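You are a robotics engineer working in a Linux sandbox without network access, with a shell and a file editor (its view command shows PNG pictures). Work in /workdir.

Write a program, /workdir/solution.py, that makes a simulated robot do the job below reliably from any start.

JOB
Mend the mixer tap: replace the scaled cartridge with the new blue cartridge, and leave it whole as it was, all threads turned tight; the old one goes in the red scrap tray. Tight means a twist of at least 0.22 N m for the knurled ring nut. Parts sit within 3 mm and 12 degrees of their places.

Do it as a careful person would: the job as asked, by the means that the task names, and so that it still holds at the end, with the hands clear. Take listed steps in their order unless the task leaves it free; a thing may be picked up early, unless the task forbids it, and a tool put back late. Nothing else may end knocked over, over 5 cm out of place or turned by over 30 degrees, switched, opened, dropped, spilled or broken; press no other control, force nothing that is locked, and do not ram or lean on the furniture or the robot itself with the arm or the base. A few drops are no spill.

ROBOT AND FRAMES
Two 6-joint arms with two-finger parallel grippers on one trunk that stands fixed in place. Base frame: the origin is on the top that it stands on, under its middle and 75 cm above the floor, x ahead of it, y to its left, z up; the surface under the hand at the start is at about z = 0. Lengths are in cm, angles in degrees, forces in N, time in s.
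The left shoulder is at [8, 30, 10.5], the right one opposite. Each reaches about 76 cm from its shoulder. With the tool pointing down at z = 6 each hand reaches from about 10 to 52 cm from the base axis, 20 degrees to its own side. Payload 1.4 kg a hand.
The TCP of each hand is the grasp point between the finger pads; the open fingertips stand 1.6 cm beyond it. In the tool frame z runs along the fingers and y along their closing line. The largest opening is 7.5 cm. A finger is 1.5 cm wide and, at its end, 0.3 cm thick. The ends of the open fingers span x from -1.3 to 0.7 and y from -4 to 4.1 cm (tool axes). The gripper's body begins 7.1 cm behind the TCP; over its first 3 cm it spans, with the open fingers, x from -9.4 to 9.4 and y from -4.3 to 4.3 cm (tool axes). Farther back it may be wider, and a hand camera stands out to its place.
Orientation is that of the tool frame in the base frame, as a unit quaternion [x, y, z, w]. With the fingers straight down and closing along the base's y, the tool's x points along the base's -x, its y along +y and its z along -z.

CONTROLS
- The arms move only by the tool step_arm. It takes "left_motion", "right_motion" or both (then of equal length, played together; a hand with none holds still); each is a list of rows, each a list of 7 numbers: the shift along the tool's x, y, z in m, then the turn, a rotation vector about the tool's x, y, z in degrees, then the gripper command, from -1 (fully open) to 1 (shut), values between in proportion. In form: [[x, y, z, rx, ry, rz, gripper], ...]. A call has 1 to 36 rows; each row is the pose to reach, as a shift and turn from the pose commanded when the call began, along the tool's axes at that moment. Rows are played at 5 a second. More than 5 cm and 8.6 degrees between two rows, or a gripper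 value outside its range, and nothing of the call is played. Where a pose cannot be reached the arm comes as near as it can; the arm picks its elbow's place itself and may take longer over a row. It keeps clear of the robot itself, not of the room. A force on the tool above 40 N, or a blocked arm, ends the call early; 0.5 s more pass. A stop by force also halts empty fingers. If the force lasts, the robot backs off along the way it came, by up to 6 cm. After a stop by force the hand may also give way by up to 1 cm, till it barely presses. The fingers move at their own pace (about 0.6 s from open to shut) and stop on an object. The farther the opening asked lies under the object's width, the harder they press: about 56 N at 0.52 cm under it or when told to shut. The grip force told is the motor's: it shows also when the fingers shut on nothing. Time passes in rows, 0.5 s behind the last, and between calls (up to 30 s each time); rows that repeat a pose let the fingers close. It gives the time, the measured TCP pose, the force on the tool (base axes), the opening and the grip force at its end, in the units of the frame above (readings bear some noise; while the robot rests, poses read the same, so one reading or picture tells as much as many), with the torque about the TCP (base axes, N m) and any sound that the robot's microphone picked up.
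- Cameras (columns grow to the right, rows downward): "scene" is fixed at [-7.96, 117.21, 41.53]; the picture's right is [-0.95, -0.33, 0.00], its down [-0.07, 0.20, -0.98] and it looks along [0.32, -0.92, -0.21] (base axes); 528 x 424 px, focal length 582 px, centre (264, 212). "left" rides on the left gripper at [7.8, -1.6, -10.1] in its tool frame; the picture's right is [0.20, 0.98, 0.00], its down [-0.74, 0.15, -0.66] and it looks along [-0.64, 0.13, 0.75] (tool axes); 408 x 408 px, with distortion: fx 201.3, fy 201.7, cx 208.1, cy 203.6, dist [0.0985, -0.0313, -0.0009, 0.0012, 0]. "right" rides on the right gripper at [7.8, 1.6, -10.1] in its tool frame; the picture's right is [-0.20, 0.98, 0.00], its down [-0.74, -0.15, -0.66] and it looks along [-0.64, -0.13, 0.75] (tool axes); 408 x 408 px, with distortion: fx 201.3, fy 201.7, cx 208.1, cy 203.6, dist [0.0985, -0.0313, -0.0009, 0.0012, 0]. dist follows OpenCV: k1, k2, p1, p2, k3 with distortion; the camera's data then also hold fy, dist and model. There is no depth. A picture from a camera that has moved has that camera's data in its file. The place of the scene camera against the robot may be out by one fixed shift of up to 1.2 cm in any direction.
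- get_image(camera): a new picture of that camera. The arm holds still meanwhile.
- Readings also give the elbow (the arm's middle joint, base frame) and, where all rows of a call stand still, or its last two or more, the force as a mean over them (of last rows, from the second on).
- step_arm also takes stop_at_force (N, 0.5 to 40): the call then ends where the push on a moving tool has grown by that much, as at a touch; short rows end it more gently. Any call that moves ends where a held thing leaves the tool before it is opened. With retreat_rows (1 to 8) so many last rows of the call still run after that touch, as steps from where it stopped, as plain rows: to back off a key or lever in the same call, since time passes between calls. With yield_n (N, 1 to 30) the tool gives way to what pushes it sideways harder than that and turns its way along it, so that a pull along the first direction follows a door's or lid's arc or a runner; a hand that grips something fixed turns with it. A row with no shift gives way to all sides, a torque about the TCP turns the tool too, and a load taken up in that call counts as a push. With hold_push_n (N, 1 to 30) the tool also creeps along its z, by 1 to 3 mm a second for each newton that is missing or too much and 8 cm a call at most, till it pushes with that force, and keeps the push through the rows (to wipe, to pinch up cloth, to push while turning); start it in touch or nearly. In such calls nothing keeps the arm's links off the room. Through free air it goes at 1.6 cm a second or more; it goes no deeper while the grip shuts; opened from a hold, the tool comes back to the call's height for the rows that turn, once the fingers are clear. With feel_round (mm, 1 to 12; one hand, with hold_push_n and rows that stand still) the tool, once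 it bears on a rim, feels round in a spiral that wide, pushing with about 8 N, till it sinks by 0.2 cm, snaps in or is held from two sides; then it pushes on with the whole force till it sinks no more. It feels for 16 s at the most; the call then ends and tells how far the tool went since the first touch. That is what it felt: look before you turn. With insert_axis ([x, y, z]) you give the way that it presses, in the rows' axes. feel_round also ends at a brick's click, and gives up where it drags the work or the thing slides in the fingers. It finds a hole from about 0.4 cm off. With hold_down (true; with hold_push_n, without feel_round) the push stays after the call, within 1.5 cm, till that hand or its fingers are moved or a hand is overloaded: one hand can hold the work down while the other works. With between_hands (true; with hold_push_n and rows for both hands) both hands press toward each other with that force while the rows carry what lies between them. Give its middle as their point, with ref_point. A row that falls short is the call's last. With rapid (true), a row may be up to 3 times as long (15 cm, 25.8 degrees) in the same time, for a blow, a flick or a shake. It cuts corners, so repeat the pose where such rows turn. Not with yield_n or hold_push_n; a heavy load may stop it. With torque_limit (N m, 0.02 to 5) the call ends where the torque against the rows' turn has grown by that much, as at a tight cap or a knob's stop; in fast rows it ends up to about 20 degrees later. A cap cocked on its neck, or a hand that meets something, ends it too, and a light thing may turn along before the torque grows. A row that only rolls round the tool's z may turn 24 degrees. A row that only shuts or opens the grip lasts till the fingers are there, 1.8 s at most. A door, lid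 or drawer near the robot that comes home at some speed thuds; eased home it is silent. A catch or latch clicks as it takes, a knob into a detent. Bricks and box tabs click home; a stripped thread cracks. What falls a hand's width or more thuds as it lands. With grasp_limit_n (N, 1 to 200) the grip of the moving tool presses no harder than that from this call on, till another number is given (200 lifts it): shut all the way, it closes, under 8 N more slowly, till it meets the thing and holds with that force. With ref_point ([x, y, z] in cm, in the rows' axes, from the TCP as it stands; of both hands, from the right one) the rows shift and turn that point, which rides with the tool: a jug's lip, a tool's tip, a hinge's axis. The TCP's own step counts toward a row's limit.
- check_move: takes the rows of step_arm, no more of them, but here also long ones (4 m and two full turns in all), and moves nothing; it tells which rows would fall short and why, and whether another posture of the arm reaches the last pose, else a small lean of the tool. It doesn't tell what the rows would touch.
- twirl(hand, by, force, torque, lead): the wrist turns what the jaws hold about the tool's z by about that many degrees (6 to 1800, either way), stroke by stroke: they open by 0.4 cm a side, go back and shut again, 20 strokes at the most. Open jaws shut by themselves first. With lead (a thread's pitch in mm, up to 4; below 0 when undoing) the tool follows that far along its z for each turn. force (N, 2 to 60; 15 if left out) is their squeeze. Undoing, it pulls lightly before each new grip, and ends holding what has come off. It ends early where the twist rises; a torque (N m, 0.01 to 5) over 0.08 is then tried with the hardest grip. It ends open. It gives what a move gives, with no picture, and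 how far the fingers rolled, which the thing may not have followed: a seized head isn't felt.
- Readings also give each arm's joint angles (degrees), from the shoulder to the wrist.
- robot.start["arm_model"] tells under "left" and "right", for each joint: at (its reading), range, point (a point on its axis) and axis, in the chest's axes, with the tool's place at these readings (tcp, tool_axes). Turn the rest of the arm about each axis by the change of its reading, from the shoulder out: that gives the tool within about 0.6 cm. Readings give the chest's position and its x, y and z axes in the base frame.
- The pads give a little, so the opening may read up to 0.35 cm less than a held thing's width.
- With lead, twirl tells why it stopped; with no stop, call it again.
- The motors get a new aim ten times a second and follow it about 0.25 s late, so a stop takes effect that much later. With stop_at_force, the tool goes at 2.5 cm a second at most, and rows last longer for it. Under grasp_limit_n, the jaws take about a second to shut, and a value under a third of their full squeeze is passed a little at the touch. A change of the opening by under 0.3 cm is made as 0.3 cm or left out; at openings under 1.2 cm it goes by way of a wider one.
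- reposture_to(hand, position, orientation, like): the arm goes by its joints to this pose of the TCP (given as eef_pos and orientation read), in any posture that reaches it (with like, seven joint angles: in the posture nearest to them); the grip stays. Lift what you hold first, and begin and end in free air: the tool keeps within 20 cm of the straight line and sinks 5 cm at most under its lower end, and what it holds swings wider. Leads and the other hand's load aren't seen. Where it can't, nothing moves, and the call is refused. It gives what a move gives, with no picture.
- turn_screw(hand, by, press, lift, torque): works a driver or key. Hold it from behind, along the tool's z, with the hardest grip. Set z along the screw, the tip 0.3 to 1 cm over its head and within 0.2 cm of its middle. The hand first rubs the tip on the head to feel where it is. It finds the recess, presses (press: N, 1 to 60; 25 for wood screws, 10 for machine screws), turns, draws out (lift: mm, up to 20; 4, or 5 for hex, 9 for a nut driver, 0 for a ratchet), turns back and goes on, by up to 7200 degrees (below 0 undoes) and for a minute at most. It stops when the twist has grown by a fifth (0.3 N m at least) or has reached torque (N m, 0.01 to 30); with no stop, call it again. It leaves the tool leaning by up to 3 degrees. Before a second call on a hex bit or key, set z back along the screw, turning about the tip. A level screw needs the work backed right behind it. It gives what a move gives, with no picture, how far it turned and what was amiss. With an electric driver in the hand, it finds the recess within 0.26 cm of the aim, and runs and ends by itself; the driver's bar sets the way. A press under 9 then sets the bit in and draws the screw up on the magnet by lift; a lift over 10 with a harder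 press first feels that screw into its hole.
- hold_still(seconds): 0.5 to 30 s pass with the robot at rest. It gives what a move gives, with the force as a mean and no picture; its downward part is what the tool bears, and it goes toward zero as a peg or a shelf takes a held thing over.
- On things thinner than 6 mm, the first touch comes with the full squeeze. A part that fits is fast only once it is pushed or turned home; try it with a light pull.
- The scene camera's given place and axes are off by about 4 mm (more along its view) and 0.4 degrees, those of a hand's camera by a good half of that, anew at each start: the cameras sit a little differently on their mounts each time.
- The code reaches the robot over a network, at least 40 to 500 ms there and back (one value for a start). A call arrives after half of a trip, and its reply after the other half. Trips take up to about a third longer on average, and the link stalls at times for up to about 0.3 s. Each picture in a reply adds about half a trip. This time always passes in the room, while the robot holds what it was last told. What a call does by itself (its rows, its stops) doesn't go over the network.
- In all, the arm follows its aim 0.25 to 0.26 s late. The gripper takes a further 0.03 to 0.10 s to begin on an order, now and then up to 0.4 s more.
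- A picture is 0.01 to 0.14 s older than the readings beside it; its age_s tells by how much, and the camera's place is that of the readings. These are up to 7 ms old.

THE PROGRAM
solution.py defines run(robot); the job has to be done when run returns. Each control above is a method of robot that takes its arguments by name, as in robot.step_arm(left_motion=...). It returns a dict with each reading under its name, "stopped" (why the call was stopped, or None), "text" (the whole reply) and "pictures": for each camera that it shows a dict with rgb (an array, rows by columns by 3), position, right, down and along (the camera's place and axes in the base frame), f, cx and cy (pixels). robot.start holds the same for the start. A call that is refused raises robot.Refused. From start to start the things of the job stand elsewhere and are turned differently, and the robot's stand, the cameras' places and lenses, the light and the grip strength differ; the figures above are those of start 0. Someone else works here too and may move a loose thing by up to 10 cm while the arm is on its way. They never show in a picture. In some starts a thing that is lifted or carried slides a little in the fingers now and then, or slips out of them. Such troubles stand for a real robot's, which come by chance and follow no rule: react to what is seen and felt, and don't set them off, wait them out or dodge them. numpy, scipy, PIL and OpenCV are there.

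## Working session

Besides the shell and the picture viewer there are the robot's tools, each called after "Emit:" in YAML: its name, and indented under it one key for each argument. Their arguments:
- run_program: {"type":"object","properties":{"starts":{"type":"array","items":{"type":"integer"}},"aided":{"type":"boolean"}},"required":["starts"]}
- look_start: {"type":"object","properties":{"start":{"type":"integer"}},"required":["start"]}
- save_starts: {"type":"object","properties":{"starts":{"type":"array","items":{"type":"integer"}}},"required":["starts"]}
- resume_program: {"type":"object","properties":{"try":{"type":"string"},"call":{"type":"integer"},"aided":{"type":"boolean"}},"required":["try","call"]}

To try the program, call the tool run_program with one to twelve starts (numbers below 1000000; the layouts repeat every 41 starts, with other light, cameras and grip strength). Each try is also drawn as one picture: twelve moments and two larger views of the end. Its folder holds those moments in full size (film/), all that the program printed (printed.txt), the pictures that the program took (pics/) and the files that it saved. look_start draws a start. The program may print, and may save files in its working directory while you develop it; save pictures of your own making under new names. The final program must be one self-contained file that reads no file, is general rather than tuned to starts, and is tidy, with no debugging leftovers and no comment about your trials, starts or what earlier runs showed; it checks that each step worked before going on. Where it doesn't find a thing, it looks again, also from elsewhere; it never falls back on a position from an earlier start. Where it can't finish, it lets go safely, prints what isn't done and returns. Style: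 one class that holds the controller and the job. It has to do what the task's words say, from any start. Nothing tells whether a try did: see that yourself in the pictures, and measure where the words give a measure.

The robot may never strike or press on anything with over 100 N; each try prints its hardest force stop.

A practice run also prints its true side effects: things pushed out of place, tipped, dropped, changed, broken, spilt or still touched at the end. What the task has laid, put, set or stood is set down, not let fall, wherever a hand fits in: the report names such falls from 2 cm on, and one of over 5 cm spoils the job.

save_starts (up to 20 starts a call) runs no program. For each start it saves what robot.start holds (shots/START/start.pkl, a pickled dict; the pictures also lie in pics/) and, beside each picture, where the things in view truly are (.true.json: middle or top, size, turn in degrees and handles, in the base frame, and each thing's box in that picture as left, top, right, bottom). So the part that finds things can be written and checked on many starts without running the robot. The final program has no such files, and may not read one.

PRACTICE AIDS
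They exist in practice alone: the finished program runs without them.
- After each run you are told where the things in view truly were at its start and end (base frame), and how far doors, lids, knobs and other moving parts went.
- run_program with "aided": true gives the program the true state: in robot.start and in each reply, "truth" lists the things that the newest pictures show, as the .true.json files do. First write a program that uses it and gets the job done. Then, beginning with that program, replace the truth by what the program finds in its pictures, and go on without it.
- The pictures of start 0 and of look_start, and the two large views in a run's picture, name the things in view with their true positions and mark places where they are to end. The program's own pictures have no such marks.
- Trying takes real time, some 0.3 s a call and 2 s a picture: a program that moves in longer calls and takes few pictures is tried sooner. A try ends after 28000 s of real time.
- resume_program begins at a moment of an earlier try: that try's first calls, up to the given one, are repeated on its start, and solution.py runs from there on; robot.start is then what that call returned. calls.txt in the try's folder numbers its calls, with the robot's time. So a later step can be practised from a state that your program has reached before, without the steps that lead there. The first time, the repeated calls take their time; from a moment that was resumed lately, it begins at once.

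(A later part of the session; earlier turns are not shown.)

```bash
cd /workdir && sed -n 1,420p src/job.py
```

```text
def part(seat, entry, guided, width, hold, squeeze, keyed=False):
    """A part's height on the tap, the height it must clear, how far above its seat it must stay upright,
    its width where it is gripped, the height of the grip on it, and the grip's force in N."""
    return SimpleNamespace(seat=seat, entry=entry, guided=guided, width=width, hold=hold, squeeze=squeeze, keyed=keyed)


PARTS = {
    'old cartridge': part(6.7, 9.7, 3.3, 1.6, 5.15, 45),
    'new cartridge': part(6.7, 9.7, 3.8, 1.6, 5.15, 45, keyed=True),
    'nut': part(8.77, 13.55, 2.3, 3.9, 1.8, 30),
    'dome': part(8.55, 13.55, 2.0, 4.5, 1.85, 30),
    'collar': part(10.78, 13.55, 1.5, 2.55, 1.72, 15),
    'lever': part(12.0, 13.55, 2.3, 3.7, 1.8, 45, keyed=True),
}
JOINTS = [0, 1, 3, 4, 5, 6]
CLEAR = 18.0
PITCH = 0.15
WAIST = frame(UP * 10)
BOARD_TOP, TRAY_FLOOR = 1.1, 0.4


def grip_on(name, azimuth, lean=0.0):
    """The tool's pose in a part's frame when it grips that part."""
    return upright(UP * PARTS[name].hold, azimuth) @ frame(axes=turn([0, -lean, 0]) @ DOWN) @ frame([0.1, 0, 0])


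def at_height(pose, height):
    return frame([*pose[:2, 3], height], pose[:3, :3])


def levelled(pose, height=0.0):
    return upright([*pose[:2, 3], height], yaw_of(pose))


class TapRepair:
    """The controller of the two arms, and the job. A step that fails raises RuntimeError."""

    def __init__(self, robot):
        self.robot, self.reading = robot, robot.start
        self.fitted = {'tap': 0.0}
        self.fitted.update((name, PARTS[name].seat) for name in ('old cartridge', 'nut', 'dome', 'collar', 'lever'))
        self.loose = {}
        self.holding = self.held = None
        self.arms = {hand: self.prepare_arm(hand) for hand in ('right', 'left')}

    # Readings and pictures

    def prepare_arm(self, hand):
        given, chest = self.robot.start['arm_model'][hand], np.array(self.robot.start['chest position'])
        axis = np.array(given['axis'])[JOINTS]
        model = SimpleNamespace(
            at=np.array(given['at'])[JOINTS], range=np.array(given['range'])[JOINTS],
            axis=axis / np.linalg.norm(axis, axis=1)[:, None], point=np.array(given['point'])[JOINTS] + chest,
            tool=frame(given['tcp'] + chest, Rotation.from_matrix(np.transpose(given['tool_axes'])).as_matrix()))
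        arm = self.arm = SimpleNamespace(hand=hand, model=model, base=model.point[0] * [1, 1, 0], offset=np.zeros(6),
                                         bias=np.zeros(6), grip=-1.0, pictures=[], places={}, mount_support=0.0)
        arm.command = self.joints()
        first = self.robot.start['pictures'][hand]
        arm.mount = arm.given_mount = inv(forward(model, arm.command)[0]) @ self.camera_pose(first)
        self.fit_mount(self.picture(first))
        return arm

    def read(self, key):
        return np.array(self.reading[f'{self.arm.hand}_{key}'], float)

    def joints(self):
        return solve(self.arm.model, frame(self.read('eef_pos'), Rotation.from_quat(self.read('orientation')).as_matrix()))

    def pose_at(self, joints):
        """Where the tool truly is when the joints read these angles."""
        return forward(self.arm.model, joints + self.arm.offset)[0]

    def tool(self):
        return self.pose_at(self.joints())

    @staticmethod
    def camera_pose(data):
        axes = np.transpose([data['right'], data['down'], data['along']])
        return frame(data['position'], Rotation.from_matrix(axes).as_matrix())

    def picture(self, data=None):
        arm = self.arm
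        data = data or self.robot.get_image(camera=arm.hand)['pictures'][arm.hand]
        pic = SimpleNamespace(rgb=np.float32(data['rgb']), focal=np.array([data['f'], data.get('fy', data['f'])]),
                              centre=np.array([data['cx'], data['cy']]), dist=data.get('dist', np.zeros(5)),
                              opening=float(self.read('grip_width')),
                              joints=solve(arm.model, self.camera_pose(data) @ inv(arm.given_mount)))
        pic.edges = edge_maps(pic.rgb)
        arm.pictures = arm.pictures[-7:] + [pic]
        return self.placed(pic)

    def placed(self, pic):
        pic.tool = self.pose_at(pic.joints)
        pic.pose = pic.tool @ self.arm.mount
        return pic

    def fit_mount(self, pic):
        """Corrects the camera's place on the hand by the outline of the open fingers."""
        arm = self.arm
        fit = match(pic, {'fingers': 0.0}, pic.tool, [0.3] * 6, arm.mount, reaches=(12, 8, 5, 3, 2, 1.5))
        if fit.support > max(arm.mount_support + 0.1, 0.5):
            arm.mount, arm.mount_support = inv(fit.pose) @ pic.pose, fit.support
        note('mount', arm.hand, arm.mount[:3, 3], fit.support)  #DBG
        self.placed(pic)

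    # Motion

    def joints_for(self, pose, margin=2.0):
        """The readings at which the tool truly has this pose, or None if it is out of reach."""
        model = self.arm.model
        joints = solve(model, pose)
        if joints is not None:
            joints = joints - self.arm.offset
            if (joints > model.range[:, 0] + margin).all() and (joints < model.range[:, 1] - margin).all():
                return joints
        return None

    def leaned(self, pose):
        """The readings for this pose, with the tool leaning outward as little as its reach demands."""
        across = np.cross(pose[:3, 3] - self.arm.base, UP)
        for lean in np.r_[0:10, 10:62:2]:
            joints = self.joints_for(frame(pose[:3, 3], turn(across / norm(across) * lean) @ pose[:3, :3]))
            if joints is not None:
                return joints
        raise RuntimeError('a place is out of reach')

    def line(self, start, end):
        step = step_of(inv(start) @ end)
        count = int(max(norm(step[:3]) / 1.5, norm(step[3:]) / 20)) + 1
        return [self.leaned(start @ nudge(step * k / count)) for k in range(1, count + 1)]

    def play(self, path, pace=3.0, swing=8.0, **options):
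        """Moves through a list of joint readings, by at most pace and swing in a row. Tells what stopped it."""
        arm, rows = self.arm, []
        last = arm.command
        for joints in path:
            joints = np.clip(joints + arm.bias, arm.model.range[:, 0] + 0.4, arm.model.range[:, 1] - 0.4)
            count = 1
            while True:
                between = np.linspace(last, joints, count + 1)
                poses = [forward(arm.model, each)[0] for each in between]
                steps = [step_of(inv(a) @ b) for a, b in zip(poses, poses[1:])]
                excess = max(max(norm(step[:3]) / pace, norm(step[3:]) / swing) for step in steps)
                if excess <= 1:
                    break
                count = int(np.ceil(count * excess))
            rows += zip(between[1:], poses[1:])
            last = joints
        rows.append(rows[-1])
        while rows:
            origin = inv(forward(arm.model, arm.command)[0])
            steps = [step_of(origin @ pose) for _, pose in rows[:36]]
            steps = steps[:next((k for k, step in enumerate(steps) if norm(step[3:]) > 171), 36)]
            motion = [[*map(float, step[:3] / 100), *map(float, step[3:]), arm.grip] for step in steps]
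            self.reading = self.robot.step_arm(**{f'{arm.hand}_motion': motion}, **options)
            arm.command, rows = rows[len(steps) - 1][0], rows[len(steps):]
            text, stopped = self.reading['text'], self.reading['stopped']
            trace(self, len(steps))  #DBG
            if stopped or 'out of reach' in text or 'commanded pose is now' in text:
                arm.command, rows = self.joints(), []
            if self.holding and self.read('grip_width') < PARTS[self.holding].width - 0.8:
                self.lose_hold()
        return stopped

    def glide(self, goal, **options):
        """Moves the tool in a straight line."""
        return self.play(self.line(self.pose_at(self.arm.command - self.arm.bias), goal), **options)

    def travel(self, goal, opening=None):
        """Moves the tool by way of a height that clears everything on the table."""
        here = self.tool()
        self.arm.bias = np.zeros(6)
        if opening is not None:
            self.arm.grip = max(-1.0, 1 - 2 * opening / 7.5)
        start, end = (at_height(pose, max(pose[2, 3], CLEAR)) for pose in (here, goal))
        rise, top = self.line(here, start), self.leaned(end)
        count = int(np.abs(top - rise[-1]).max() / 20) + 1
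        over = [self.pose_at(joints) for joints in np.linspace(rise[-1], top, count + 1)[1:-1]]
        over = [self.leaned(at_height(pose, max(pose[2, 3], CLEAR))) for pose in over]
        if self.play(rise + rise[-1:] + over + [top, top] + self.line(end, goal)):
            raise RuntimeError('the arm was stopped on its way')

    def trim(self, goal, gain=0.7):
        """Shifts the commands against the joints' friction, by how far the tool rests from goal."""
        self.arm.bias = np.clip(self.arm.bias + gain * (self.leaned(goal) - self.joints()), -2.0, 2.0)

    def settle(self, goal, within=0.08):
        self.glide(goal, pace=1.0)
        for _ in range(4):
            error = step_of(inv(self.pose_at(self.leaned(goal))) @ self.tool())
            if norm(error[:3]) < within and norm(error[3:]) < 0.7:
                break
            self.trim(goal)
            self.play([self.leaned(goal)])

    def stay(self, rows=3, **options):
        self.play([self.arm.command - self.arm.bias] * rows, **options)

    def view(self, point, height=25.0, back=7.0, azimuth=0.0):
        """Takes a picture of a spot on the table from above."""
        outward = point - self.arm.base
        distance = norm(outward[:2])
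        back = np.clip(back, distance - 32, distance - 17) if height > 22 else back
        self.travel(upright([*point[:2], height], bearing_of(outward) + azimuth) @ frame([-back, 0, 0], DOWN),
                    opening=None if self.holding else 7.5)
        return self.picture()

    def rest(self):
        """Takes the hand up and to its own side."""
        side = np.sign(self.arm.base[1])
        self.travel(upright(self.arm.base + UP * 22, 25 * side) @ frame([20, 0, 0], DOWN), opening=7.5)

    # Finding things

    def in_hand(self, pic):
        return [(self.holding, pic.tool @ self.held)] if self.holding else []

    def on_tap(self):
        tap = self.arm.places.get('plate')
        return [] if tap is None else [(name, raised(tap, height)) for name, height in self.fitted.items()]

    def stack_of(self, slab):
        return self.fitted if slab == 'plate' else {slab: 0.0}

    def find_flat(self, slab):
        """Searches the table for the tap's plate, the board or the tray. Gives the picture and the fit."""
        arm = self.arm
        hints = sorted((find_slab(self.placed(pic), slab) for pic in arm.pictures), key=lambda hint: -hint[1])
        spots = [pose[:3, 3] for pose, score in hints[:1] if score > 0.28]
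        spots += [arm.places[slab][:3, 3]] if slab in arm.places else []
        spots += [carry(upright(arm.base, -np.sign(arm.base[1]) * bearing), [reach, 0, 0])
                  for reach in (32, 45) for bearing in (40, 5, 65, -25)]
        for spot in spots:
            for _ in range(2):
                pic = self.view(spot)
                rough, score = find_slab(pic, slab, self.in_hand(pic))
                note('slab', slab, rough[:2, 3], yaw_of(rough), score)  #DBG
                if score < 0.28 or norm(rough[:2, 3] - spot[:2]) < 6:
                    break
                spot = rough[:3, 3]
            if score > 0.35:
                doubt = (2, 2, 0.3, 0.6, 0.6, 6) if arm.offset.any() else (2, 2, 2, 4, 4, 6)
                flat = match(pic, {slab: 0.0}, rough, doubt, others=self.in_hand(pic), reaches=(14, 9, 6, 3)).pose
                shift = frame([0, 1.5 * (slab == 'plate'), 0])
                fits = [match(pic, self.stack_of(slab), raised(flat, 0, yaw) @ shift, doubt, WAIST, self.in_hand(pic),
                              reaches=(4, 3, 2, 1.5) if slab == 'plate' else (9, 5, 3, 2)) for yaw in (0, 90, 180, 270)]
                fit = max(fits, key=lambda each: each.support)
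                note('fits', [round(each.support, 2) for each in fits], fit.pose[:3, 3], yaw_of(fit.pose))  #DBG
                show(pic, self.stack_of(slab), fit, self.in_hand(pic))  #DBG
                if fit.support > 0.45:
                    arm.places[slab] = fit.pose
                    return pic, fit
        raise RuntimeError(f'the {slab} was not found')

    def calibrate(self):
        """Finds the tap and, from several views of it, how far the joints' readings are off."""
        arm = self.arm
        pic, fit = self.find_flat('plate')
        guess = np.r_[np.zeros(6), fit.pose[:2, 3], 0, yaw_of(fit.pose)]
        spread = np.array([1.5, 1.5, 1.5, 4, 4, 4, 10, 10, 0.15, 20])
        views, state = [], guess

        def misfit(values):
            tap = inv(upright(values[6:9], values[9]) @ WAIST)
            errors = [weight @ step_of(tap @ forward(arm.model, joints + values[:6])[0] @ seen @ WAIST)
                      for joints, seen, weight in views]
            return np.concatenate(errors + [(values - guess) / spread])

        for stance in ((21, 4, -50), (19, 3, -100), (19, 3, 0), (19, 3, 100), (20, 4, 50), (18, -1, 0), None):
            if fit.support > 0.5:
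                noise = np.linalg.inv(fit.information) + np.diag([0.04] * 3 + [0.1] * 3) ** 2
                views.append((pic.joints, inv(pic.tool) @ fit.pose, np.linalg.cholesky(np.linalg.inv(noise)).T))
                state = least_squares(misfit, state, loss='soft_l1', f_scale=2).x
                arm.offset, arm.places['plate'] = state[:6], upright(state[6:9], state[9])
                note('calib', state, np.abs(misfit(state)).max(), fit.support)  #DBG
            if stance:
                pic = self.view(arm.places['plate'][:3, 3], *stance)
                fit = match(pic, self.fitted, arm.places['plate'], (1, 1, 1, 2, 2, 4), WAIST, search=22,
                            reaches=(7, 5, 3, 2, 1.5, 1.5))
                show(pic, self.fitted, fit)  #DBG
        if len(views) < 5 or np.abs(misfit(state)).max() > 6:
            raise RuntimeError('the views of the tap do not agree')

    def track(self, slab, pic):
        """Updates the place of the tap, the board or the tray from a picture. Tells if it is still there."""
        guess = levelled(self.arm.places[slab])
        for search in (6, 25):
            fit = match(pic, self.stack_of(slab), guess, (0.6, 0.6, 0.15, 0.2, 0.2, 2), WAIST, self.in_hand(pic), search)
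            if fit.support > 0.55:
                break
        note('track', slab, step_of(inv(guess @ WAIST) @ fit.pose @ WAIST), 'support', fit.support, fit.count)  #DBG
        show(pic, self.stack_of(slab), fit, self.in_hand(pic))  #DBG
        if fit.support > 0.45:
            self.arm.places[slab] = fit.pose
        return fit.support > 0.45

    def tap_in(self, pic):
        """The tap's pose by this picture; if it has gone, it is searched for and the step fails."""
        if not self.track('plate', pic):
            self.find_flat('plate')
            raise RuntimeError('the tap has moved')
        return self.arm.places['plate']

    def looks_like(self, name, pic, pose):
        """Whether the colour at this pose is that of the part."""
        radius, height, low, high = {'new cartridge': (1.0, 3.07, -3, -0.15), 'old cartridge': (1.0, 3.07, 0.1, 0.7),
                                     'collar': (1.15, 0.9, 0.6, 3), 'nut': (1.5, 1.35, 0.1, 0.7)}.get(name, (1.3, 2.3, -0.3, 0.13))
        theta = np.radians(np.arange(0, 360, 15))
        points = carry(pose, np.c_[radius * np.cos(theta), radius * np.sin(theta), height + 0 * theta])
        points = points[visible(pic, points, [(name, pose)])]
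        note('  tint', name, np.median(tint(pic, points), 1) if len(points) else None)  #DBG
        return len(points) > 3 and low < np.median(tint(pic, points)[1]) < high

    def spot_part(self, name, pic, guess, search=14):
        """The pose of a loose part that stands near guess, or None."""
        fit = match(pic, {name: 0.0}, guess, (1, 1, 0.12, 0.4, 0.4, 4), frame(UP), self.in_hand(pic), search)
        note('spot', name, fit.pose[:3, 3], yaw_of(fit.pose), 'moved', step_of(inv(guess) @ fit.pose)[:3], 'support', fit.support, fit.count)  #DBG
        show(pic, {name: 0.0}, fit, self.in_hand(pic))  #DBG
        return fit.pose if fit.support > 0.55 and self.looks_like(name, pic, fit.pose) else None

    def ground_at(self, point):
        """The height of the surface under a point."""
        for slab, top, middle in (('board', BOARD_TOP, 0), ('plate', 1.1, -1.5), ('tray', TRAY_FLOOR, 0)):
            if slab in self.arm.places:
                local = carry(inv(levelled(self.arm.places[slab])), point)[:2] - [0, middle]
                if (np.abs(local) < np.array(SLABS[slab][0]) / 2).all():
                    return top
        return 0.0

    def scan_for(self, name, pic, middle, span):
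        """Searches a picture for a standing part, within span of middle."""
        shape = {'lever': 'hub', 'new cartridge': 'old cartridge'}.get(name, name)
        known = [pose[:2, 3] for other, pose in self.loose.items() if other != name] + [pose[:2, 3] for _, pose in self.on_tap()[:1]]
        found = []
        for x in np.arange(-span, span + 0.1, 2.5):
            for y in np.arange(-span, span + 0.1, 2.5):
                place = middle + [x, y, 0]
                guess = upright([*place[:2], self.ground_at(place)])
                points, tangents = seen_edges(pic, {shape: 0.0}, guess, self.in_hand(pic))
                if len(points) > 35:
                    found.append((best_shift(pic, *pixels_and_normals(pic, guess, points, tangents), 12)[1], guess))
        fits = []
        for _, guess in sorted(found, key=lambda each: -each[0])[:25]:
            pose = match(pic, {shape: 0.0}, guess, (2, 2, 0.05, 0.1, 0.1, 20), frame(UP), self.in_hand(pic), 12, (2, 1.5)).pose
            if all(norm(pose[:2, 3] - place) > 2 for place in known) and self.looks_like(name, pic, pose):
                known.append(pose[:2, 3])
                turned = [levelled(raised(pose, 0, yaw), self.ground_at(pose[:3, 3]))
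                          for yaw in (range(0, 360, 5) if PARTS[name].keyed else [0])]
                guess = max(turned, key=lambda each: edge_score(pic, name, each, self.in_hand(pic)))
                fits.append(match(pic, {name: 0.0}, guess, (1, 1, 0.12, 0.4, 0.4, 4), frame(UP), self.in_hand(pic), 3))
        note('scan', name, [(fit.pose[:2, 3], round(yaw_of(fit.pose)), round(fit.support, 2)) for fit in fits])  #DBG
        return [fit.pose for fit in sorted(fits, key=lambda each: -each.support) if fit.support > 0.55]

    def find_part(self, name, near):
        """Searches for a loose part around a point, and confirms it by a closer look."""
        outward = upright(near, bearing_of(near - self.arm.base))
        for shift in ((0, 0), (-3, 12), (-3, -12), (10, 0), (-10, 0)):
            middle = carry(outward, [*shift, 0])
            for guess in self.scan_for(name, self.view(middle, 19.0, 4.0), middle, 12.5)[:2]:
                pose = self.spot_part(name, self.view(guess[:3, 3], 15.0, 1.0), guess)
                if pose is not None:
                    self.loose[name] = pose
                    return
        raise RuntimeError(f'the {name} was not found')

    def pose_of(self, name):
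        return raised(self.arm.places['plate'], self.fitted[name]) if name in self.fitted else self.loose[name]

    def sight(self, name):
        """Looks at a part that is to be gripped; if it has gone, it is searched for and the step fails."""
        pic = self.picture()
        if name in self.fitted:
            self.tap_in(pic)
        else:
            last = self.loose[name]
            pose = self.spot_part(name, pic, levelled(last, self.ground_at(last[:3, 3])))
            if pose is None:
                self.find_part(name, last[:3, 3])
                raise RuntimeError(f'the {name} has moved')
            self.loose[name] = pose
        return self.pose_of(name)

    def check_held(self, pic):
        """Measures how the held part sits between the fingers."""
        name, pads = self.holding, inv(self.held) @ frame(UP * 0.8)
        for spread, search in (((0.12, 0.05, 0.12, 0.6, 1.5, 2), 5), ((0.5, 0.08, 0.5, 1.5, 12, 8), 20)):
            fit = match(pic, {name: 0.0}, pic.tool @ self.held, spread, pads, self.on_tap(), search,
                        (3, 2, 1.5, 1.5) if search < 10 else (8, 5, 3, 2, 1.5))
            if fit.support > 0.55:
                break
        note('held', name, step_of(inv(pic.tool @ self.held @ pads) @ fit.pose @ pads), 'support', fit.support, fit.count)  #DBG
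        show(pic, {name: 0.0}, fit, self.on_tap())  #DBG
        if fit.support < 0.42:
            raise RuntimeError(f'the {name} is not seen between the fingers')
        self.held = inv(pic.tool) @ fit.pose

    # Gripping and setting down

    def effort(self, pose, rise, grip):
        """How awkward it is to hold a part by this grip from a pose up to rise above it."""
        joints = [self.joints_for(raised(pose, height) @ grip, 3.5) for height in (rise, 0)]
        return np.inf if joints[0] is None or joints[1] is None else abs(joints[0][5]) / 15

    def best_grip(self, name, source, rise, target=None, target_rise=0.0):
        """The grip that leans least and lets a part go up from source and down to target. Gives its cost too."""
        azimuths = np.array([60, 75, 90, 105, 120, 270] if name == 'lever' else range(0, 360, 15))
        best = np.inf, None
        for lean in (0,) if name == 'nut' else range(0, 42, 3):
            if lean >= best[0]:
                break
            grips = [grip_on(name, azimuth, lean) for azimuth in azimuths]
            costs = lean + np.array([self.effort(source, rise, grip) for grip in grips])
            if target is not None:
                later = np.array([self.effort(target, target_rise, grip) for grip in grips])
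                costs += later if PARTS[name].keyed else later.min()
            if PARTS[name].keyed:
                costs += np.abs(wrap(azimuths - 90)) / 8
            if costs.min() < best[0]:
```

```bash
cd /workdir && sed -n 420,900p src/job.py; cat dev/build.py dev/wrap.py
```

```text
            if costs.min() < best[0]:
                best = costs.min(), grips[costs.argmin()]
        return best

    def best_turn(self, target, rise):
        """The target, turned about its axis as suits the arm that holds a part."""
        return min((raised(target, 0, yaw) for yaw in range(0, 360, 15)),
                   key=lambda pose: self.effort(pose, rise, inv(self.held)))

    def close(self, name, squeeze=None):
        self.arm.grip = 1.0
        self.stay(6, grasp_limit_n=squeeze or PARTS[name].squeeze)
        if abs(self.read('grip_width') - PARTS[name].width) > 0.4:
            self.open(PARTS[name].width + 2)
            raise RuntimeError(f'the fingers missed the {name}')

    def open(self, opening):
        self.holding = None
        self.arm.grip = max(-1.0, 1 - 2 * opening / 7.5)
        self.stay(3)

    def come_to(self, name, grip):
        """Brings the open fingers round a part, looking on the way."""
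        self.travel(raised(self.pose_of(name), 3.5) @ grip, opening=PARTS[name].width + 2.2)
        for _ in range(3):
            before = self.pose_of(name)
            pose = self.sight(name)
            if norm(pose[:2, 3] - before[:2, 3]) < 0.6:
                break
            self.glide(raised(pose, 3.5) @ grip)
        self.glide(raised(pose, 0.6) @ grip, pace=1.0)
        self.trim(raised(pose, 0.6) @ grip)
        self.settle(pose @ grip, 0.12)
        self.centre_on(name, grip)

    def centre_on(self, name, grip):
        goal = self.sight(name) @ grip
        if norm(goal[:3, 3] - self.tool()[:3, 3]) > 0.12:
            self.settle(goal, 0.1)

    def take_hold(self, name, squeeze=None):
        self.close(name, squeeze)
        self.holding, self.held = name, inv(self.tool()) @ self.pose_of(name)
        self.held[1, 3] -= carry(self.held, UP * (PARTS[name].hold - 0.8))[1]

    def grasp(self, name, grip):
        if grip is None:
            raise RuntimeError(f'the {name} is out of reach')
        note('GRASP', name, step_of(grip @ frame(axes=DOWN)))  #DBG
        self.come_to(name, grip)
        self.take_hold(name)

    def lose_hold(self):
        name, self.holding = self.holding, None
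        raise RuntimeError(f'the {name} slipped out of the fingers')

    def height_over(self, target):
        return (inv(target) @ self.tool() @ self.held)[2, 3]

    def sink(self, target, free, give, lowest=-0.8):
        """Lowers the held part toward target till the tool lags by give. Above free it meets nothing."""
        height = self.height_over(target)
        while height > lowest - give:
            height -= 0.3
            stopped = self.glide(raised(target, height) @ inv(self.held))
            actual = self.height_over(target)
            note('  sink', height, actual, step_of(inv(target) @ self.tool() @ self.held))  #DBG
            if stopped or actual - height > give and actual < free or self.read('contact_force')[2] > 32:
                break
            if actual > free:
                self.trim(raised(target, height) @ inv(self.held), 0.6)
        return actual

    def unload(self, target):
        """Takes the push off the held part where it has got to."""
        self.glide(raised(target, self.height_over(target) + 0.03) @ inv(self.held), pace=0.4)

    def let_go(self, rise=3.5):
        width = PARTS[self.holding].width
        self.open(width + 1.4)
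        self.glide(frame(UP * rise) @ self.tool(), pace=1.0)

    def set_down(self, target):
        name = self.holding
        self.travel(raised(target, 1.6) @ inv(self.held))
        self.check_held(self.picture())
        self.settle(raised(target, 1.0) @ inv(self.held), 0.15)
        if self.sink(target, 0.4, 0.27) > 0.6:
            raise RuntimeError(f'something is in the way of the {name}')
        self.unload(target)
        self.loose[name] = self.tool() @ self.held
        self.let_go()

    def free_spot(self):
        """A pose on the board for the held part, away from the other parts and from the tap."""
        name, arm = self.holding, self.arm
        pic = self.view(arm.places['board'][:3, 3], 20.0, 3.0)
        if not self.track('board', pic):
            self.find_flat('board')
        if 'new cartridge' in self.loose and name != 'new cartridge':
            last = self.loose['new cartridge']
            pose = self.spot_part('new cartridge', pic, levelled(last, self.ground_at(last[:3, 3])))
            if pose is None:
                self.find_part('new cartridge', last[:3, 3])
            else:
                self.loose['new cartridge'] = pose
        board = levelled(arm.places['board'], BOARD_TOP)
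        taken = [(arm.places['plate'][:2, 3], 15.0), (carry(arm.places['plate'], [0, -9, 0])[:2], 10.0), (arm.base[:2], 18.0)]
        for other, pose in self.loose.items():
            if other != name:
                taken.append((pose[:2, 3], 10.0 if 'cartridge' in other else 7.0))
                taken += [(carry(pose, [0, -6, 0])[:2], 6.0)] * (other == 'lever')
        best = -np.inf, None
        for x in np.arange(-7.5, 7.6, 1):
            for y in np.arange(-8.5, 8.6, 1):
                place = carry(board, [x, y, 0])
                pose = upright(place, bearing_of(place - arm.base) - yaw_of(inv(self.held)[:3, :3] @ DOWN))
                ends = [place, carry(pose, [0, -6, 0])] if name == 'lever' else [place]
                room = min(norm(end[:2] - point) - (gap if k == 0 else gap - 5) for k, end in enumerate(ends) for point, gap in taken)
                score = min(room, 0.5) * 10 - abs(norm((place - arm.base)[:2]) - 27) / 6 + norm([x, y]) / 4
                if score > best[0]:
                    best = score, pose
        note('spot for', name, best[0], best[1][:3, 3])  #DBG
        return best[1]

    def park(self):
        name = self.holding
        self.set_down(self.free_spot())
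        self.sight(name)

    # Work on the tap

    def draw_off(self, name):
        """Pulls the held part up until it is clear of the tap."""
        tap, spec = self.arm.places['plate'], PARTS[name]
        guided = self.glide(raised(tap @ self.twist_held(tap), spec.seat + spec.guided) @ inv(self.held), pace=0.25)
        if guided or self.height_over(tap) < spec.seat + spec.guided - 1.0:
            raise RuntimeError(f'the {name} does not come off')
        del self.fitted[name]
        self.glide(raised(tap @ self.twist_held(tap), max(spec.entry + 1.5, self.height_over(tap))) @ inv(self.held), pace=0.6)
        pic = self.picture()
        self.check_held(pic)
        self.track('plate', pic)

    def twist_held(self, tap):
        return upright([0, 0, 0], yaw_of(inv(tap) @ self.tool() @ self.held))

    def strokes(self):
        """The grips on the nut at the two ends of a turning stroke, as azimuths on the tap."""
        tap = self.arm.places['plate']
        middle = bearing_of(tap[:3, 3] - self.arm.base) - yaw_of(tap)
        return middle - 84, middle + 84

    def turn_about_tap(self, start, end, height, rise=0.0, **options):
        tap, count = self.arm.places['plate'], int(abs(end - start) / 16) + 1
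        return self.play([self.leaned(raised(tap, height + rise * k / count) @ grip_on('nut', start + (end - start) * k / count))
                          for k in range(1, count + 1)], **options)

    def nut_is_free(self):
        """Pulls lightly on the nut and tells if it follows."""
        start, before = self.pose_at(self.arm.command - self.arm.bias), self.tool()[2, 3]
        for pull in (0.35, 0.6, 0.85, 1.1):
            self.glide(frame(UP * pull) @ start)
            risen = self.tool()[2, 3] - before
            note('  pull', pull, risen, self.read('contact_force'))  #DBG
            if pull - risen > 0.42:
                self.glide(start)
                return False
        return True

    def unscrew(self):
        low, high = self.strokes()
        self.come_to('nut', grip_on('nut', low))
        for count in range(14):
            self.take_hold('nut')
            height, rise = self.fitted['nut'], PITCH * (high - low) / 360
            start = low
            if not count:
                for start in low + np.arange(1.5, 13, 1.5):
                    self.turn_about_tap(start - 1.5, start, height)
            self.turn_about_tap(start, high, height + 0.08, rise)
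            self.fitted['nut'] = min(height + rise, PARTS['nut'].seat + 0.6)
            self.held = inv(self.tool()) @ raised(self.pose_of('nut'), 0, high - low)
            if self.nut_is_free():
                return
            self.open(PARTS['nut'].width + 1.8)
            self.turn_about_tap(high, low, self.fitted['nut'] + 0.1)
            self.centre_on('nut', grip_on('nut', low))
        raise RuntimeError('the nut does not come off')

    def remove(self, name):
        if name == 'nut':
            self.unscrew()
        else:
            self.grasp(name, self.best_grip(name, self.pose_of(name), PARTS[name].guided)[1])
        self.draw_off(name)
        self.park()

    def scrap_cost(self, hand):
        """The cheapest way for this hand to take the old cartridge from the tap to the tray: cost, grip and place."""
        self.arm = self.arms[hand]
        places = {**self.arms['right'].places, **self.arms['left'].places, **self.arm.places}
        tray = levelled(places['tray'], TRAY_FLOOR)
        outward = tray[:3, 3] - self.arm.base
        tray[:3, 3] -= outward * [1, 1, 0] / norm(outward) * np.clip(norm(outward) - 40, 0, 2.5)
        source = raised(places['plate'], PARTS['old cartridge'].seat)
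        return (*self.best_grip('old cartridge', source, PARTS['old cartridge'].guided, tray, 3.0), tray)

    def scrap(self):
        name = 'old cartridge'
        costs = {hand: self.scrap_cost(hand)[0] for hand in ('right', 'left')}
        note('scrap costs', costs)  #DBG
        if costs['left'] > max(20, costs['right']):
            self.rest()
            self.arm = self.arms['right']
            self.calibrate()
        self.find_flat('tray')
        self.grasp(name, self.scrap_cost(self.arm.hand)[1])
        self.draw_off(name)
        self.find_flat('tray')
        self.set_down(self.best_turn(self.scrap_cost(self.arm.hand)[2], 3.0))
        self.picture()
        del self.loose[name]
        if self.arm.hand == 'right':
            self.rest()
            self.arm = self.arms['left']

    def pick_up(self, name):
        spec = PARTS[name]
        seat = raised(self.arm.places['plate'], spec.seat)
        self.grasp(name, self.best_grip(name, self.loose[name], 3.5, seat, spec.guided)[1])
        self.glide(frame(UP * 2.0) @ self.tool(), pace=0.5)
        del self.loose[name]
        self.check_held(self.picture())

    def aim(self, yaw, height):
        """Holds the part over the tap's axis at this height, correcting by what the camera shows. Gives its seat."""
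        spec = PARTS[self.holding]
        for count in range(4):
            self.settle(raised(self.arm.places['plate'], height, yaw) @ inv(self.held))
            pic = self.picture()
            self.check_held(pic)
            tap = self.tap_in(pic)
            error = step_of(inv(raised(tap, height, yaw)) @ pic.tool @ self.held)
            note('aim', error)  #DBG
            if norm(error[:2]) < 0.08 + 0.02 * count and abs(error[5]) < 2:
                break
        return raised(tap, spec.seat, yaw)

    def put_on(self, name):
        """Lowers the held part onto the tap till it rests. Gives its seat and how far above that it is."""
        spec, tap = PARTS[name], self.arm.places['plate']
        yaw = 0.0 if spec.keyed else yaw_of(inv(tap) @ self.best_turn(raised(tap, spec.seat), spec.guided))
        self.travel(raised(tap, spec.entry + 1.5, yaw) @ inv(self.held))
        pic = self.picture()
        self.check_held(pic)
        self.tap_in(pic)
        for _ in range(4):
            seat = self.aim(yaw, spec.entry + 0.6)
            gap = self.sink(seat, spec.entry - spec.seat + 0.15, 0.3)
            note('landed', name, gap)  #DBG
            pic = self.picture()
            self.check_held(pic)
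            self.tap_in(pic)
            note('  sits', step_of(inv(raised(self.arm.places['plate'], spec.seat, yaw)) @ pic.tool @ self.held))  #DBG
            if gap < min(spec.entry - spec.seat - 0.4, 1.2 if not spec.keyed else 9):
                return seat, gap
        raise RuntimeError(f'the {name} does not go on')

    def seat_gap(self, name):
        """How far a part on the tap stands above its seat, by a picture from above."""
        pic = self.picture()
        tap = self.tap_in(pic)
        below = [each for each in self.on_tap() if each[0] != name]
        fit = match(pic, {name: 0.0}, raised(tap, self.fitted[name]), (0.06, 0.06, 0.5, 1.5, 1.5, 5), frame(UP), below, 8)
        offset = step_of(inv(raised(tap, PARTS[name].seat)) @ fit.pose)
        note('seat gap', name, offset, fit.support)  #DBG
        show(pic, {name: 0.0}, fit, below)  #DBG
        return offset[2]

    def screw_on(self, seat, gap):
        low, high = self.strokes()
        tap = self.arm.places['plate']
        start = yaw_of((inv(tap) @ self.tool())[:3, :3] @ DOWN)
        start = low + 84 + wrap(start - low - 84)
        self.fitted['nut'] = PARTS['nut'].seat + gap
        height = (inv(tap) @ self.tool())[2, 3] - PARTS['nut'].hold
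        self.turn_about_tap(start, high, height - 0.1)
        self.fitted['nut'] = self.height_over(tap)
        height = (inv(tap) @ self.tool())[2, 3] - PARTS['nut'].hold
        for count in range(14):
            rise = -PITCH * (high - low) / 360
            stopped = self.turn_about_tap(high, low, height - 0.12, rise, swing=6.0, torque_limit=0.15, grasp_limit_n=10)
            note('stroke', count, stopped, self.height_over(tap))  #DBG
            if stopped:
                break
            self.fitted['nut'] = height = max(self.fitted['nut'] + rise, PARTS['nut'].seat)
            self.open(PARTS['nut'].width + 1.8)
            self.turn_about_tap(low, high, height + 0.1)
            self.seat_gap('nut')
            self.settle(self.pose_of('nut') @ grip_on('nut', high), 0.12)
            self.take_hold('nut', 10)
        self.close('nut', 45)
        now = yaw_of((inv(tap) @ self.tool())[:3, :3] @ DOWN)
        for k in range(1, 16):
            self.turn_about_tap(now - k + 1, now - k, height)
            note('  tighten', k, yaw_of((inv(tap) @ self.tool())[:3, :3] @ DOWN) - now, self.read('torque'))  #DBG
            if self.read('torque')[2] > 0.45:
                break
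        self.glide(self.tool())

    def refit(self, name):
        self.pick_up(name)
        seat, gap = self.put_on(name)
        if name == 'nut':
            self.screw_on(seat, gap)
        else:
            gap = self.sink(seat, -9, 0.4 if name == 'collar' else 1.4)
            note('pressed', name, gap)  #DBG
            self.unload(seat)
        self.fitted[name] = PARTS[name].seat
        self.let_go(PARTS[name].entry + 2.5 - PARTS[name].seat)
        self.seat_gap(name)

    def look_round(self):
        self.arm = self.arms['right']
        self.find_flat('tray')
        self.rest()
        self.arm = self.arms['left']
        self.calibrate()
        board = self.find_flat('board')[1].pose
        self.find_part('new cartridge', board[:3, 3])

    def steps(self):
        return ([(self.look_round,)] + [(self.remove, name) for name in ('lever', 'collar', 'dome', 'nut')] + [(self.scrap,)]
                + [(self.refit, name) for name in ('new cartridge', 'nut', 'dome', 'collar', 'lever')] + [(self.rest,)])

    def work(self):
        for index, (step, *names) in enumerate(self.steps()):
            if checkpoint(self, index, step, names): continue  #DBG
            step(*names)


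def run(robot):
    TapRepair(robot).work()
"""build.py final | build.py dev [last] | build.py resume RUN INDEX [last] [extra.py]"""
import sys,pickle,base64,zlib,re
src=open('/workdir/src/geo.py').read()+open('/workdir/src/job.py').read()
if sys.argv[1]=='final':
    out=''.join(l for l in src.splitlines(True) if '#DBG' not in l)
else:
    state=None;first=0;calls=0;rest=sys.argv[2:]
    if sys.argv[1]=='resume':
        first=int(rest[1]); raw=open(f'/workdir/runs/{rest[0]}/state{first:02d}.pkl','rb').read(); calls=pickle.loads(raw)[1]
        state=base64.b64encode(zlib.compress(raw)).decode(); rest=rest[2:]; print('resume at call',calls)
    last=int(rest[0]) if rest else 99
    out=src+f'\nSTATE={state!r}\nFIRST={first}\nLAST={last}\nCALLS0={calls}\nEXTRA=None\n'+open('/workdir/dev/wrap.py').read()
    if len(rest)>1: out+=open(rest[1]).read()
open('/workdir/solution.py','w').write(out)
compile(out,'solution.py','exec')


# ---- development wrapper ----
import pickle, base64, zlib, traceback, time as _time, os
np.set_printoptions(suppress=True, precision=2, linewidth=220)
_LOG = open('log.txt', 'w')
_S = SimpleNamespace(calls=CALLS0, truth=None, n=0, job=None)
def note(*a):
    _LOG.write(' '.join(f'{x:.2f}' if isinstance(x, (float, np.floating)) else str(x) for x in a) + '\n'); _LOG.flush()
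def trace(job, rows):
    r = job.reading; a = job.arm
    extra = [l for l in r['text'].split('\n') if l.strip() and not l.startswith(('left_', 'right_', 'chest', 'time', 'left joints', 'right joints', 'truth'))]
    want = job.pose_at(a.command - a.bias); got = job.tool()
    note(f'    #{_S.calls} t{r["time"]} n{rows} {a.hand[0]}', want[:3, 3], 'err', got[:3, 3] - want[:3, 3], np.round(step_of(got @ inv(want))[3:], 1), 'F', r[a.hand + '_contact_force'], 'T', r[a.hand + '_torque'], 'w', r[a.hand + '_grip_width'], r[a.hand + '_gripper_force'], r['stopped'] or '', extra or '')
def show(pic, stack, fit, others=()):
    _S.n += 1
    p = {k: v for k, v in vars(pic).items() if k != 'edges'}; p['rgb'] = np.uint8(p['rgb'])
    pickle.dump(dict(pic=p, stack=dict(stack), fit=vars(fit), others=list(others), truth=_S.truth, call=_S.calls, holding=_S.job and _S.job.holding), open(f'fit{_S.n:03d}_{list(stack)[-1][:3]}.pkl', 'wb'))
    note(f'      [fit{_S.n:03d}]')
class _Robot:
    def __init__(s, r): s._r = r; s.start = r.start; s.Refused = r.Refused; s._last = None
    def __getattr__(s, k):
        def f(**kw):
            out = getattr(s._r, k)(**kw); _S.calls += 1
            t = out.get('truth')
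            if t and k == 'get_image':
                t = t['things'] if isinstance(t, dict) else t
                _S.truth = t
                cur = {x['name']: (tuple(x['centre']), x['yaw'], x['tilt']) for x in t if 'centre' in x}
                s._last = s._last or {}
                ch = {n: v for n, v in cur.items() if s._last.get(n) != v}; s._last.update(cur)
                if ch: note('      truth', '; '.join(f'{n.split()[-2][:5]}.{n.split()[-1][:4]} {list(v[0])} y{v[1]:.0f} t{v[2]}' for n, v in ch.items()))
            return out
        return f
def checkpoint(job, index, step, names):
    if index < FIRST: return True
    if index > LAST: return True
    note('=====', index, step.__name__, names, 'call', _S.calls, 'cpu', _time.process_time())
    st = {k: v for k, v in vars(job).items() if k not in ('robot', 'reading')}
    keep = {h: a.pictures for h, a in job.arms.items()}
    for a in job.arms.values(): a.pictures = []
    pickle.dump((st, _S.calls, {k: v for k, v in job.reading.items() if k not in ('pictures', 'truth')}), open(f'state{index:02d}.pkl', 'wb'))
    for h, a in job.arms.items(): a.pictures = keep[h]
def run(robot):
    r = _Robot(robot)
    try:
        if STATE:
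            job = TapRepair.__new__(TapRepair); st, _, reading = pickle.loads(zlib.decompress(base64.b64decode(STATE)))
            vars(job).update(st); job.robot = r; job.reading = reading
        else:
            job = TapRepair(r)
        _S.job = job
        EXTRA(job) if EXTRA else job.work()
    except Exception:
        note(traceback.format_exc()); print(traceback.format_exc()[-700:])
    note('END call', _S.calls, 'cpu', _time.process_time())
```

Emit:
run_program:
  starts: [0]
  aided: true

```text
start 0: the program ran to its end; ended at 99 s after 48 calls; force stops 0; side effects: none; picture: runs/009_start0/film.png
truly, at the start (base frame, cm): mixer tap middle [30.4, 15.0, 4.9], turned -64.0 degrees; blue cartridge middle [36.5, 39.3, 4.5], turned -102.0 degrees; red collar ring middle [32.0, 15.8, 11.2], turned -64.0 degrees; dome cover middle [32.0, 15.8, 9.6], turned -64.0 degrees; mixer lever middle [29.5, 14.6, 13.2], turned -64.0 degrees; red scrap tray top [30.2, -8.5, 0.4], turned -78.0 degrees; mixer tap leaflet middle [56.8, 15.6, 13.3], turned -91.0 degrees; spare parts board middle [31.1, 46.5, 0.6], turned -102.0 degrees; red scrap tray middle [30.2, -8.5, 1.1], turned -78.0 degrees
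truly, at the end (base frame, cm): mixer tap middle [30.4, 15.0, 4.9], turned -64.0 degrees; red collar ring middle [32.0, 15.8, 11.2], turned -64.0 degrees; dome cover middle [32.0, 15.8, 9.6], turned -64.0 degrees; mixer lever middle [21.6, 49.7, 2.3], turned -35.0 degrees; scaled cartridge middle [31.8, 15.7, 10.1], turned -64.0 degrees; red scrap tray top [30.2, -8.5, 0.4], turned -78.0 degrees; spare parts board middle [31.1, 46.5, 0.6], turned -102.0 degrees; red scrap tray middle [30.2, -8.5, 1.1], turned -78.0 degrees
```

```bash
cd /workdir && cat runs/009_start0/log.txt | cut -c1-260; ls runs/009_start0
```

```text
mount right [  7.88   1.47 -10.46] 0.98
mount left [  7.91  -1.66 -10.14] 0.99
===== 0 look_round [] call 0 cpu 0.55
    #1 t4.3 n17 r [ 25.16 -13.92  25.  ] err [-0.09  0.2  -0.03] [0.4 0.  0.3] F [2.4, 1.3, 3.2] T [0.03, -0.02, 0.04] w 7.51 0.00  
      truth mixer.tap [30.4, 15.0, 4.9] y-64 t0; blue.cart [36.5, 39.3, 4.5] y-102 t0; colla.ring [32.0, 15.8, 11.2] y-64 t0; dome.cove [32.0, 15.8, 9.6] y-64 t0; mixer.leve [29.5, 14.6, 13.2] y-64 t0; tap.leaf [56.8, 15.6, 13.3] y-91 t0; parts.boar [31.1, 46.
slab tray [30.75 -9.25] -168.00 0.82
fits [0.95, 0.95, 0.95, 0.95] [30.84 -9.01 -0.63] -166.61
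      [fit001]
    #3 t9.2 n17 r [ 24.14 -38.44  22.  ] err [1.06 1.96 0.5 ] [ 4.5 -3.8  8.2] F [4.2, 22.1, 10.3] T [-2.5, 0.02, 1.24] w 7.29 0.10  
    #4 t13.8 n18 l [25.16 13.94 25.  ] err [-0.08 -0.11  0.09] [-0.3  0.6  0.3] F [0.7, 0.7, -1.3] T [-0.04, 0.06, 0.03] w 7.51 0.00  
slab plate [32.25 13.25] -153.00 0.52
fits [0.39, 0.76, 0.43, 0.43] [33.44 13.78  0.79] -65.87
      [fit002]
calib [ -0.01   0.26   0.2    2.94  -1.16   0.39  30.82  14.83  -0.01 -65.85] 0.73 0.76
    #6 t18.0 n11 l [30.23 18.78 21.  ] err [-0.08 -0.16 -0.11] [-0.3  0.4  0.4] F [-3.9, 2.0, -4.3] T [-0.05, 0.06, 0.01] w 7.51 0.00  
      [fit003]
calib [  0.02  -1.45   1.61   3.29  -0.27   3.03  30.18  15.87   0.08 -63.13] 1.56 0.82
    #8 t22.3 n14 l [32.12 18.16 19.  ] err [ 0.18  0.09 -0.01] [ 0.1 -0.4  0.5] F [-3.5, 3.0, -3.7] T [0.03, -0.06, 0.05] w 7.51 0.10  
      [fit004]
calib [  0.02  -0.4    0.77   3.05  -0.05   4.1   30.53  15.58   0.05 -62.19] 4.97 0.84
    #10 t27.8 n20 l [27.94 17.11 19.  ] err [0.08 0.05 0.  ] [ 0.1 -0.2 -0.4] F [-4.7, 1.7, -3.8] T [0.0, -0.11, -0.05] w 7.51 0.10  
      [fit005]
calib [  0.02  -0.6    0.98   3.01  -0.02   4.16  30.5   15.67   0.06 -62.1 ] 4.16 0.80
    #12 t33.3 n20 l [29.46 12.85 19.  ] err [-0.06  0.11 -0.02] [ 0.5  0.1 -0.3] F [3.6, -1.3, 3.4] T [0.03, -0.01, -0.06] w 7.51 0.00  
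      [fit006]
calib [  0.02  -1.14   1.49   2.98  -0.04   3.97  30.33  15.8    0.09 -62.26] 3.73 0.81
    #14 t37.9 n14 l [26.57 14.45 20.  ] err [ 0.07  0.01 -0.13] [ 0.4 -0.2  0.7] F [3.3, -1.2, 3.0] T [0.01, 0.0, 0.03] w 7.51 0.10  
      [fit007]
calib [  0.02  -0.9    1.29   2.95   0.02   4.05  30.44  15.75   0.08 -62.25] 3.98 0.81
    #16 t42.2 n14 l [31.3  15.24 18.  ] err [0.02 0.06 0.07] [-0.1 -0.1  0.8] F [-0.7, 0.5, 0.1] T [0.0, 0.0, 0.01] w 7.51 0.10  
      [fit008]
calib [  0.02  -0.2    0.39   3.14  -0.07   3.18  30.68  15.54   0.16 -63.17] 4.41 0.90
    #18 t48.0 n17 l [25.52 41.86 25.  ] err [-0.14  0.07  0.04] [-0.   0.5 -0.2] F [2.9, 0.8, 3.5] T [0.04, 0.06, -0.03] w 7.51 0.20  
slab board [29.25 47.  ] -102.00 0.72
fits [0.9, 0.63, 0.9, 0.65] [29.52 46.79  0.15] -100.85
      [fit009]
    #20 t51.1 n8 l [26.26 44.47 19.  ] err [-0.04  0.14  0.05] [ 0.5 -0.1 -0.3] F [-1.1, -1.7, -0.2] T [0.1, 0.01, -0.02] w 7.51 0.00  
  tint new cartridge [-1.13 -0.58]
  tint new cartridge None
  tint new cartridge [0.18 0.07]
  tint new cartridge [0.11 0.03]
  tint new cartridge [0.12 0.03]
  tint new cartridge [0.11 0.04]
  tint new cartridge [0.11 0.03]
  tint new cartridge [0.11 0.03]
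  tint new cartridge [0.12 0.03]
  tint new cartridge [0.12 0.03]
  tint new cartridge [0.11 0.04]
  tint new cartridge [0.12 0.03]
  tint new cartridge [0.5  0.19]
  tint new cartridge [0.12 0.04]
  tint new cartridge [0.12 0.03]
  tint new cartridge [0.52 0.2 ]
  tint new cartridge [0.52 0.2 ]
  tint new cartridge [0.11 0.04]
  tint new cartridge [0.11 0.03]
  tint new cartridge [0.11 0.03]
  tint new cartridge [0.12 0.04]
  tint new cartridge [0.51 0.2 ]
  tint new cartridge [0.11 0.04]
scan new cartridge [(array([35.32, 39.35]), -101, 0.86)]
    #22 t55.4 n11 l [34.37 39.05 15.  ] err [-0.15 -0.07 -0.05] [-0.   0.4  0.3] F [5.9, 2.0, 1.6] T [-0.02, 0.01, 0.02] w 7.51 0.00  
spot new cartridge [35.37 39.21  1.03] -101.15 moved [ 0.13  0.08 -0.03] support 0.87 174
      [fit010]
  tint new cartridge [-1.16 -0.59]
===== 1 remove ['lever'] call 23 cpu 4.88
GRASP lever [-0.  -0.1  1.8  0.   0.  90. ]
    #24 t60.0 n16 l [30.59 15.49 17.46] err [-0.2  -0.06 -0.14] [-0.3  0.6 -0.3] F [4.9, -2.2, 2.1] T [-0.04, 0.05, -0.05] w 5.88 0.10  
track plate [-0.02  0.03  0.19  0.02  0.13 -0.01] support 0.79 330
      [fit011]
    #26 t62.5 n5 l [30.61 15.52 14.59] err [-0.07 -0.11 -0.1 ] [-0.3  0.5 -0.2] F [5.5, -2.9, 2.0] T [-0.03, 0.06, -0.02] w 5.88 0.00  
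    #27 t63.8 n2 l [30.61 15.52 13.99] err [0.   0.02 0.06] [ 0.2  0.4 -0.2] F [3.4, -2.0, 2.1] T [-0.01, 0.07, -0.01] w 5.88 0.10  
track plate [ 0.04  0.05  0.13  0.09  0.15 -0.18] support 0.79 300
      [fit012]
    #29 t65.6 n2 l [30.67 15.52 13.93] err [-0.05  0.01  0.12] [ 0.2  0.3 -0.1] F [4.2, -1.3, 2.4] T [0.0, 0.06, -0.06] w 5.88 0.00  
    #30 t66.9 n2 l [30.67 15.52 13.93] err [0.01 0.01 0.  ] [0.1 0.2 0.1] F [3.2, -1.4, 2.2] T [-0.01, 0.03, -0.02] w 5.88 0.00  
    #31 t69.9 n7 l [30.67 15.52 13.93] err [ 0.06 -0.01 -0.08] [-0.1  0.   0.1] F [4.5, -1.7, 3.5] T [0.06, 0.06, 0.02] w 3.70 43.30  
    #32 t72.9 n11 l [30.71 15.54 16.15] err [ 0.17 -0.06 -0.1 ] [-0.2 -0.7  0. ] F [-5.5, 2.1, -3.6] T [-0.04, -0.03, 0.0] w 3.70 43.20  ['heard: pop']
    #33 t74.4 n3 l [30.71 15.54 16.9 ] err [ 0.13 -0.07 -0.15] [-0.2 -0.7 -0. ] F [-4.8, 1.6, -4.5] T [-0.08, -0.04, -0.04] w 3.70 43.40  
      truth mixer.leve [29.6, 14.5, 16.1] y-64 t1
held lever [-0.01  0.02  0.03  0.08 -0.09 -0.56] support 0.82 103
      [fit013]
track plate [ 0.02 -0.09  0.09  0.04  0.21 -0.12] support 0.86 190
      [fit014]
    #35 t79.4 n17 l [27.08 45.05 20.  ] err [ 0.06  0.17 -0.42] [0.1 0.8 0.5] F [3.9, 2.8, 1.7] T [0.05, 0.04, 0.05] w 3.70 43.40  
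      truth mixer.leve [26.2, 43.9, 18.6] y-55 t4
track board [ 0.13  0.01  0.2  -0.07  0.13 -0.26] support 0.84 156
      [fit015]
spot new cartridge [35.44 39.31  1.06] -100.55 moved [-0.12  0.04 -0.04] support 0.89 177
      [fit016]
  tint new cartridge [-1.14 -0.58]
spot for lever 7.28 [21.83 51.76  1.1 ]
    #37 t84.5 n18 l [21.81 51.7   4.45] err [-0.24 -0.02  0.07] [ 0.1  0.5 -0.3] F [-0.8, 0.0, 0.4] T [0.03, 0.07, -0.04] w 3.70 42.80  
      truth mixer.leve [21.3, 49.6, 3.7] y-37 t1
held lever [ 0.   -0.    0.    0.05 -0.03 -0.04] support 0.80 103
      [fit017]
    #39 t86.2 n2 l [21.81 51.7   3.85] err [-0.23 -0.    0.08] [ 0.2  0.4 -0.2] F [-0.3, 0.1, 2.4] T [0.02, 0.02, -0.02] w 3.70 43.20  
    #40 t87.5 n2 l [21.81 51.7   3.85] err [-0.07  0.02  0.02] [ 0.1  0.2 -0.2] F [-0.4, -1.4, 1.4] T [-0.01, 0.07, -0.02] w 3.70 42.70  
    #41 t88.8 n2 l [21.81 51.7   3.57] err [-0.06 -0.02  0.  ] [ 0.3  0.1 -0.2] F [-0.8, -0.1, 1.9] T [0.04, 0.07, -0.05] w 3.70 42.50  
  sink 0.72 0.73 [-0.04 -0.05  0.73  0.18  0.21 -0.21]
    #42 t90.0 n2 l [21.81 51.7   3.27] err [ 0.03  0.11 -0.07] [ 0.2  0.2 -0.1] F [-1.0, 0.4, 1.7] T [0.02, 0.07, -0.01] w 3.70 42.60  
  sink 0.42 0.35 [-0.05  0.1   0.35  0.08  0.27 -0.06]
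    #43 t91.3 n2 l [21.81 51.7   2.97] err [0.02 0.07 0.17] [ 0.3  0.1 -0.2] F [2.1, 3.9, 10.3] T [-0.02, 0.15, -0.08] w 3.70 42.80  
  sink 0.12 0.29 [-0.03  0.07  0.29  0.18  0.21 -0.21]
    #44 t92.5 n2 l [21.81 51.7   2.67] err [0.   0.05 0.42] [ 0.4  0.1 -0.2] F [1.5, 4.6, 15.0] T [-0.01, 0.25, -0.06] w 3.70 43.30  
  sink -0.18 0.25 [-0.03  0.05  0.25  0.23  0.31 -0.22]
    #45 t93.9 n3 l [21.81 51.7   3.13] err [0.01 0.05 0.05] [ 0.4  0.1 -0.2] F [-0.9, -0.3, 5.9] T [0.07, 0.08, -0.03] w 3.70 43.00  
    #46 t95.7 n4 l [21.81 51.7   3.13] err [-0.01  0.02 -0.  ] [0.  0.1 0.2] F [-2.1, -3.6, 2.4] T [0.12, 0.08, -0.03] w 5.11 0.00  
    #47 t98.0 n7 l [21.8  51.72  6.63] err [ 0.12  0.14 -0.35] [-0.5  0.2  0.1] F [-0.1, 0.8, -3.4] T [0.03, 0.07, -0.01] w 5.11 0.00  
      truth mixer.leve [21.6, 49.7, 2.3] y-35 t0
spot lever [21.67 52.05  1.35] -34.92 moved [-0.27  0.09  0.25] support 0.85 118
      [fit018]
  tint lever [-0.01 -0.04]
END call 48 cpu 5.66
calls.txt
film
film.png
fit001_tra.pkl
fit002_lev.pkl
fit003_lev.pkl
fit004_lev.pkl
fit005_lev.pkl
fit006_lev.pkl
fit007_lev.pkl
fit008_lev.pkl
fit009_boa.pkl
fit010_new.pkl
fit011_lev.pkl
fit012_lev.pkl
fit013_lev.pkl
fit014_col.pkl
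fit015_boa.pkl
fit016_new.pkl
fit017_lev.pkl
fit018_lev.pkl
log.txt
pics
printed.txt
solution.py
state00.pkl
state01.pkl
```

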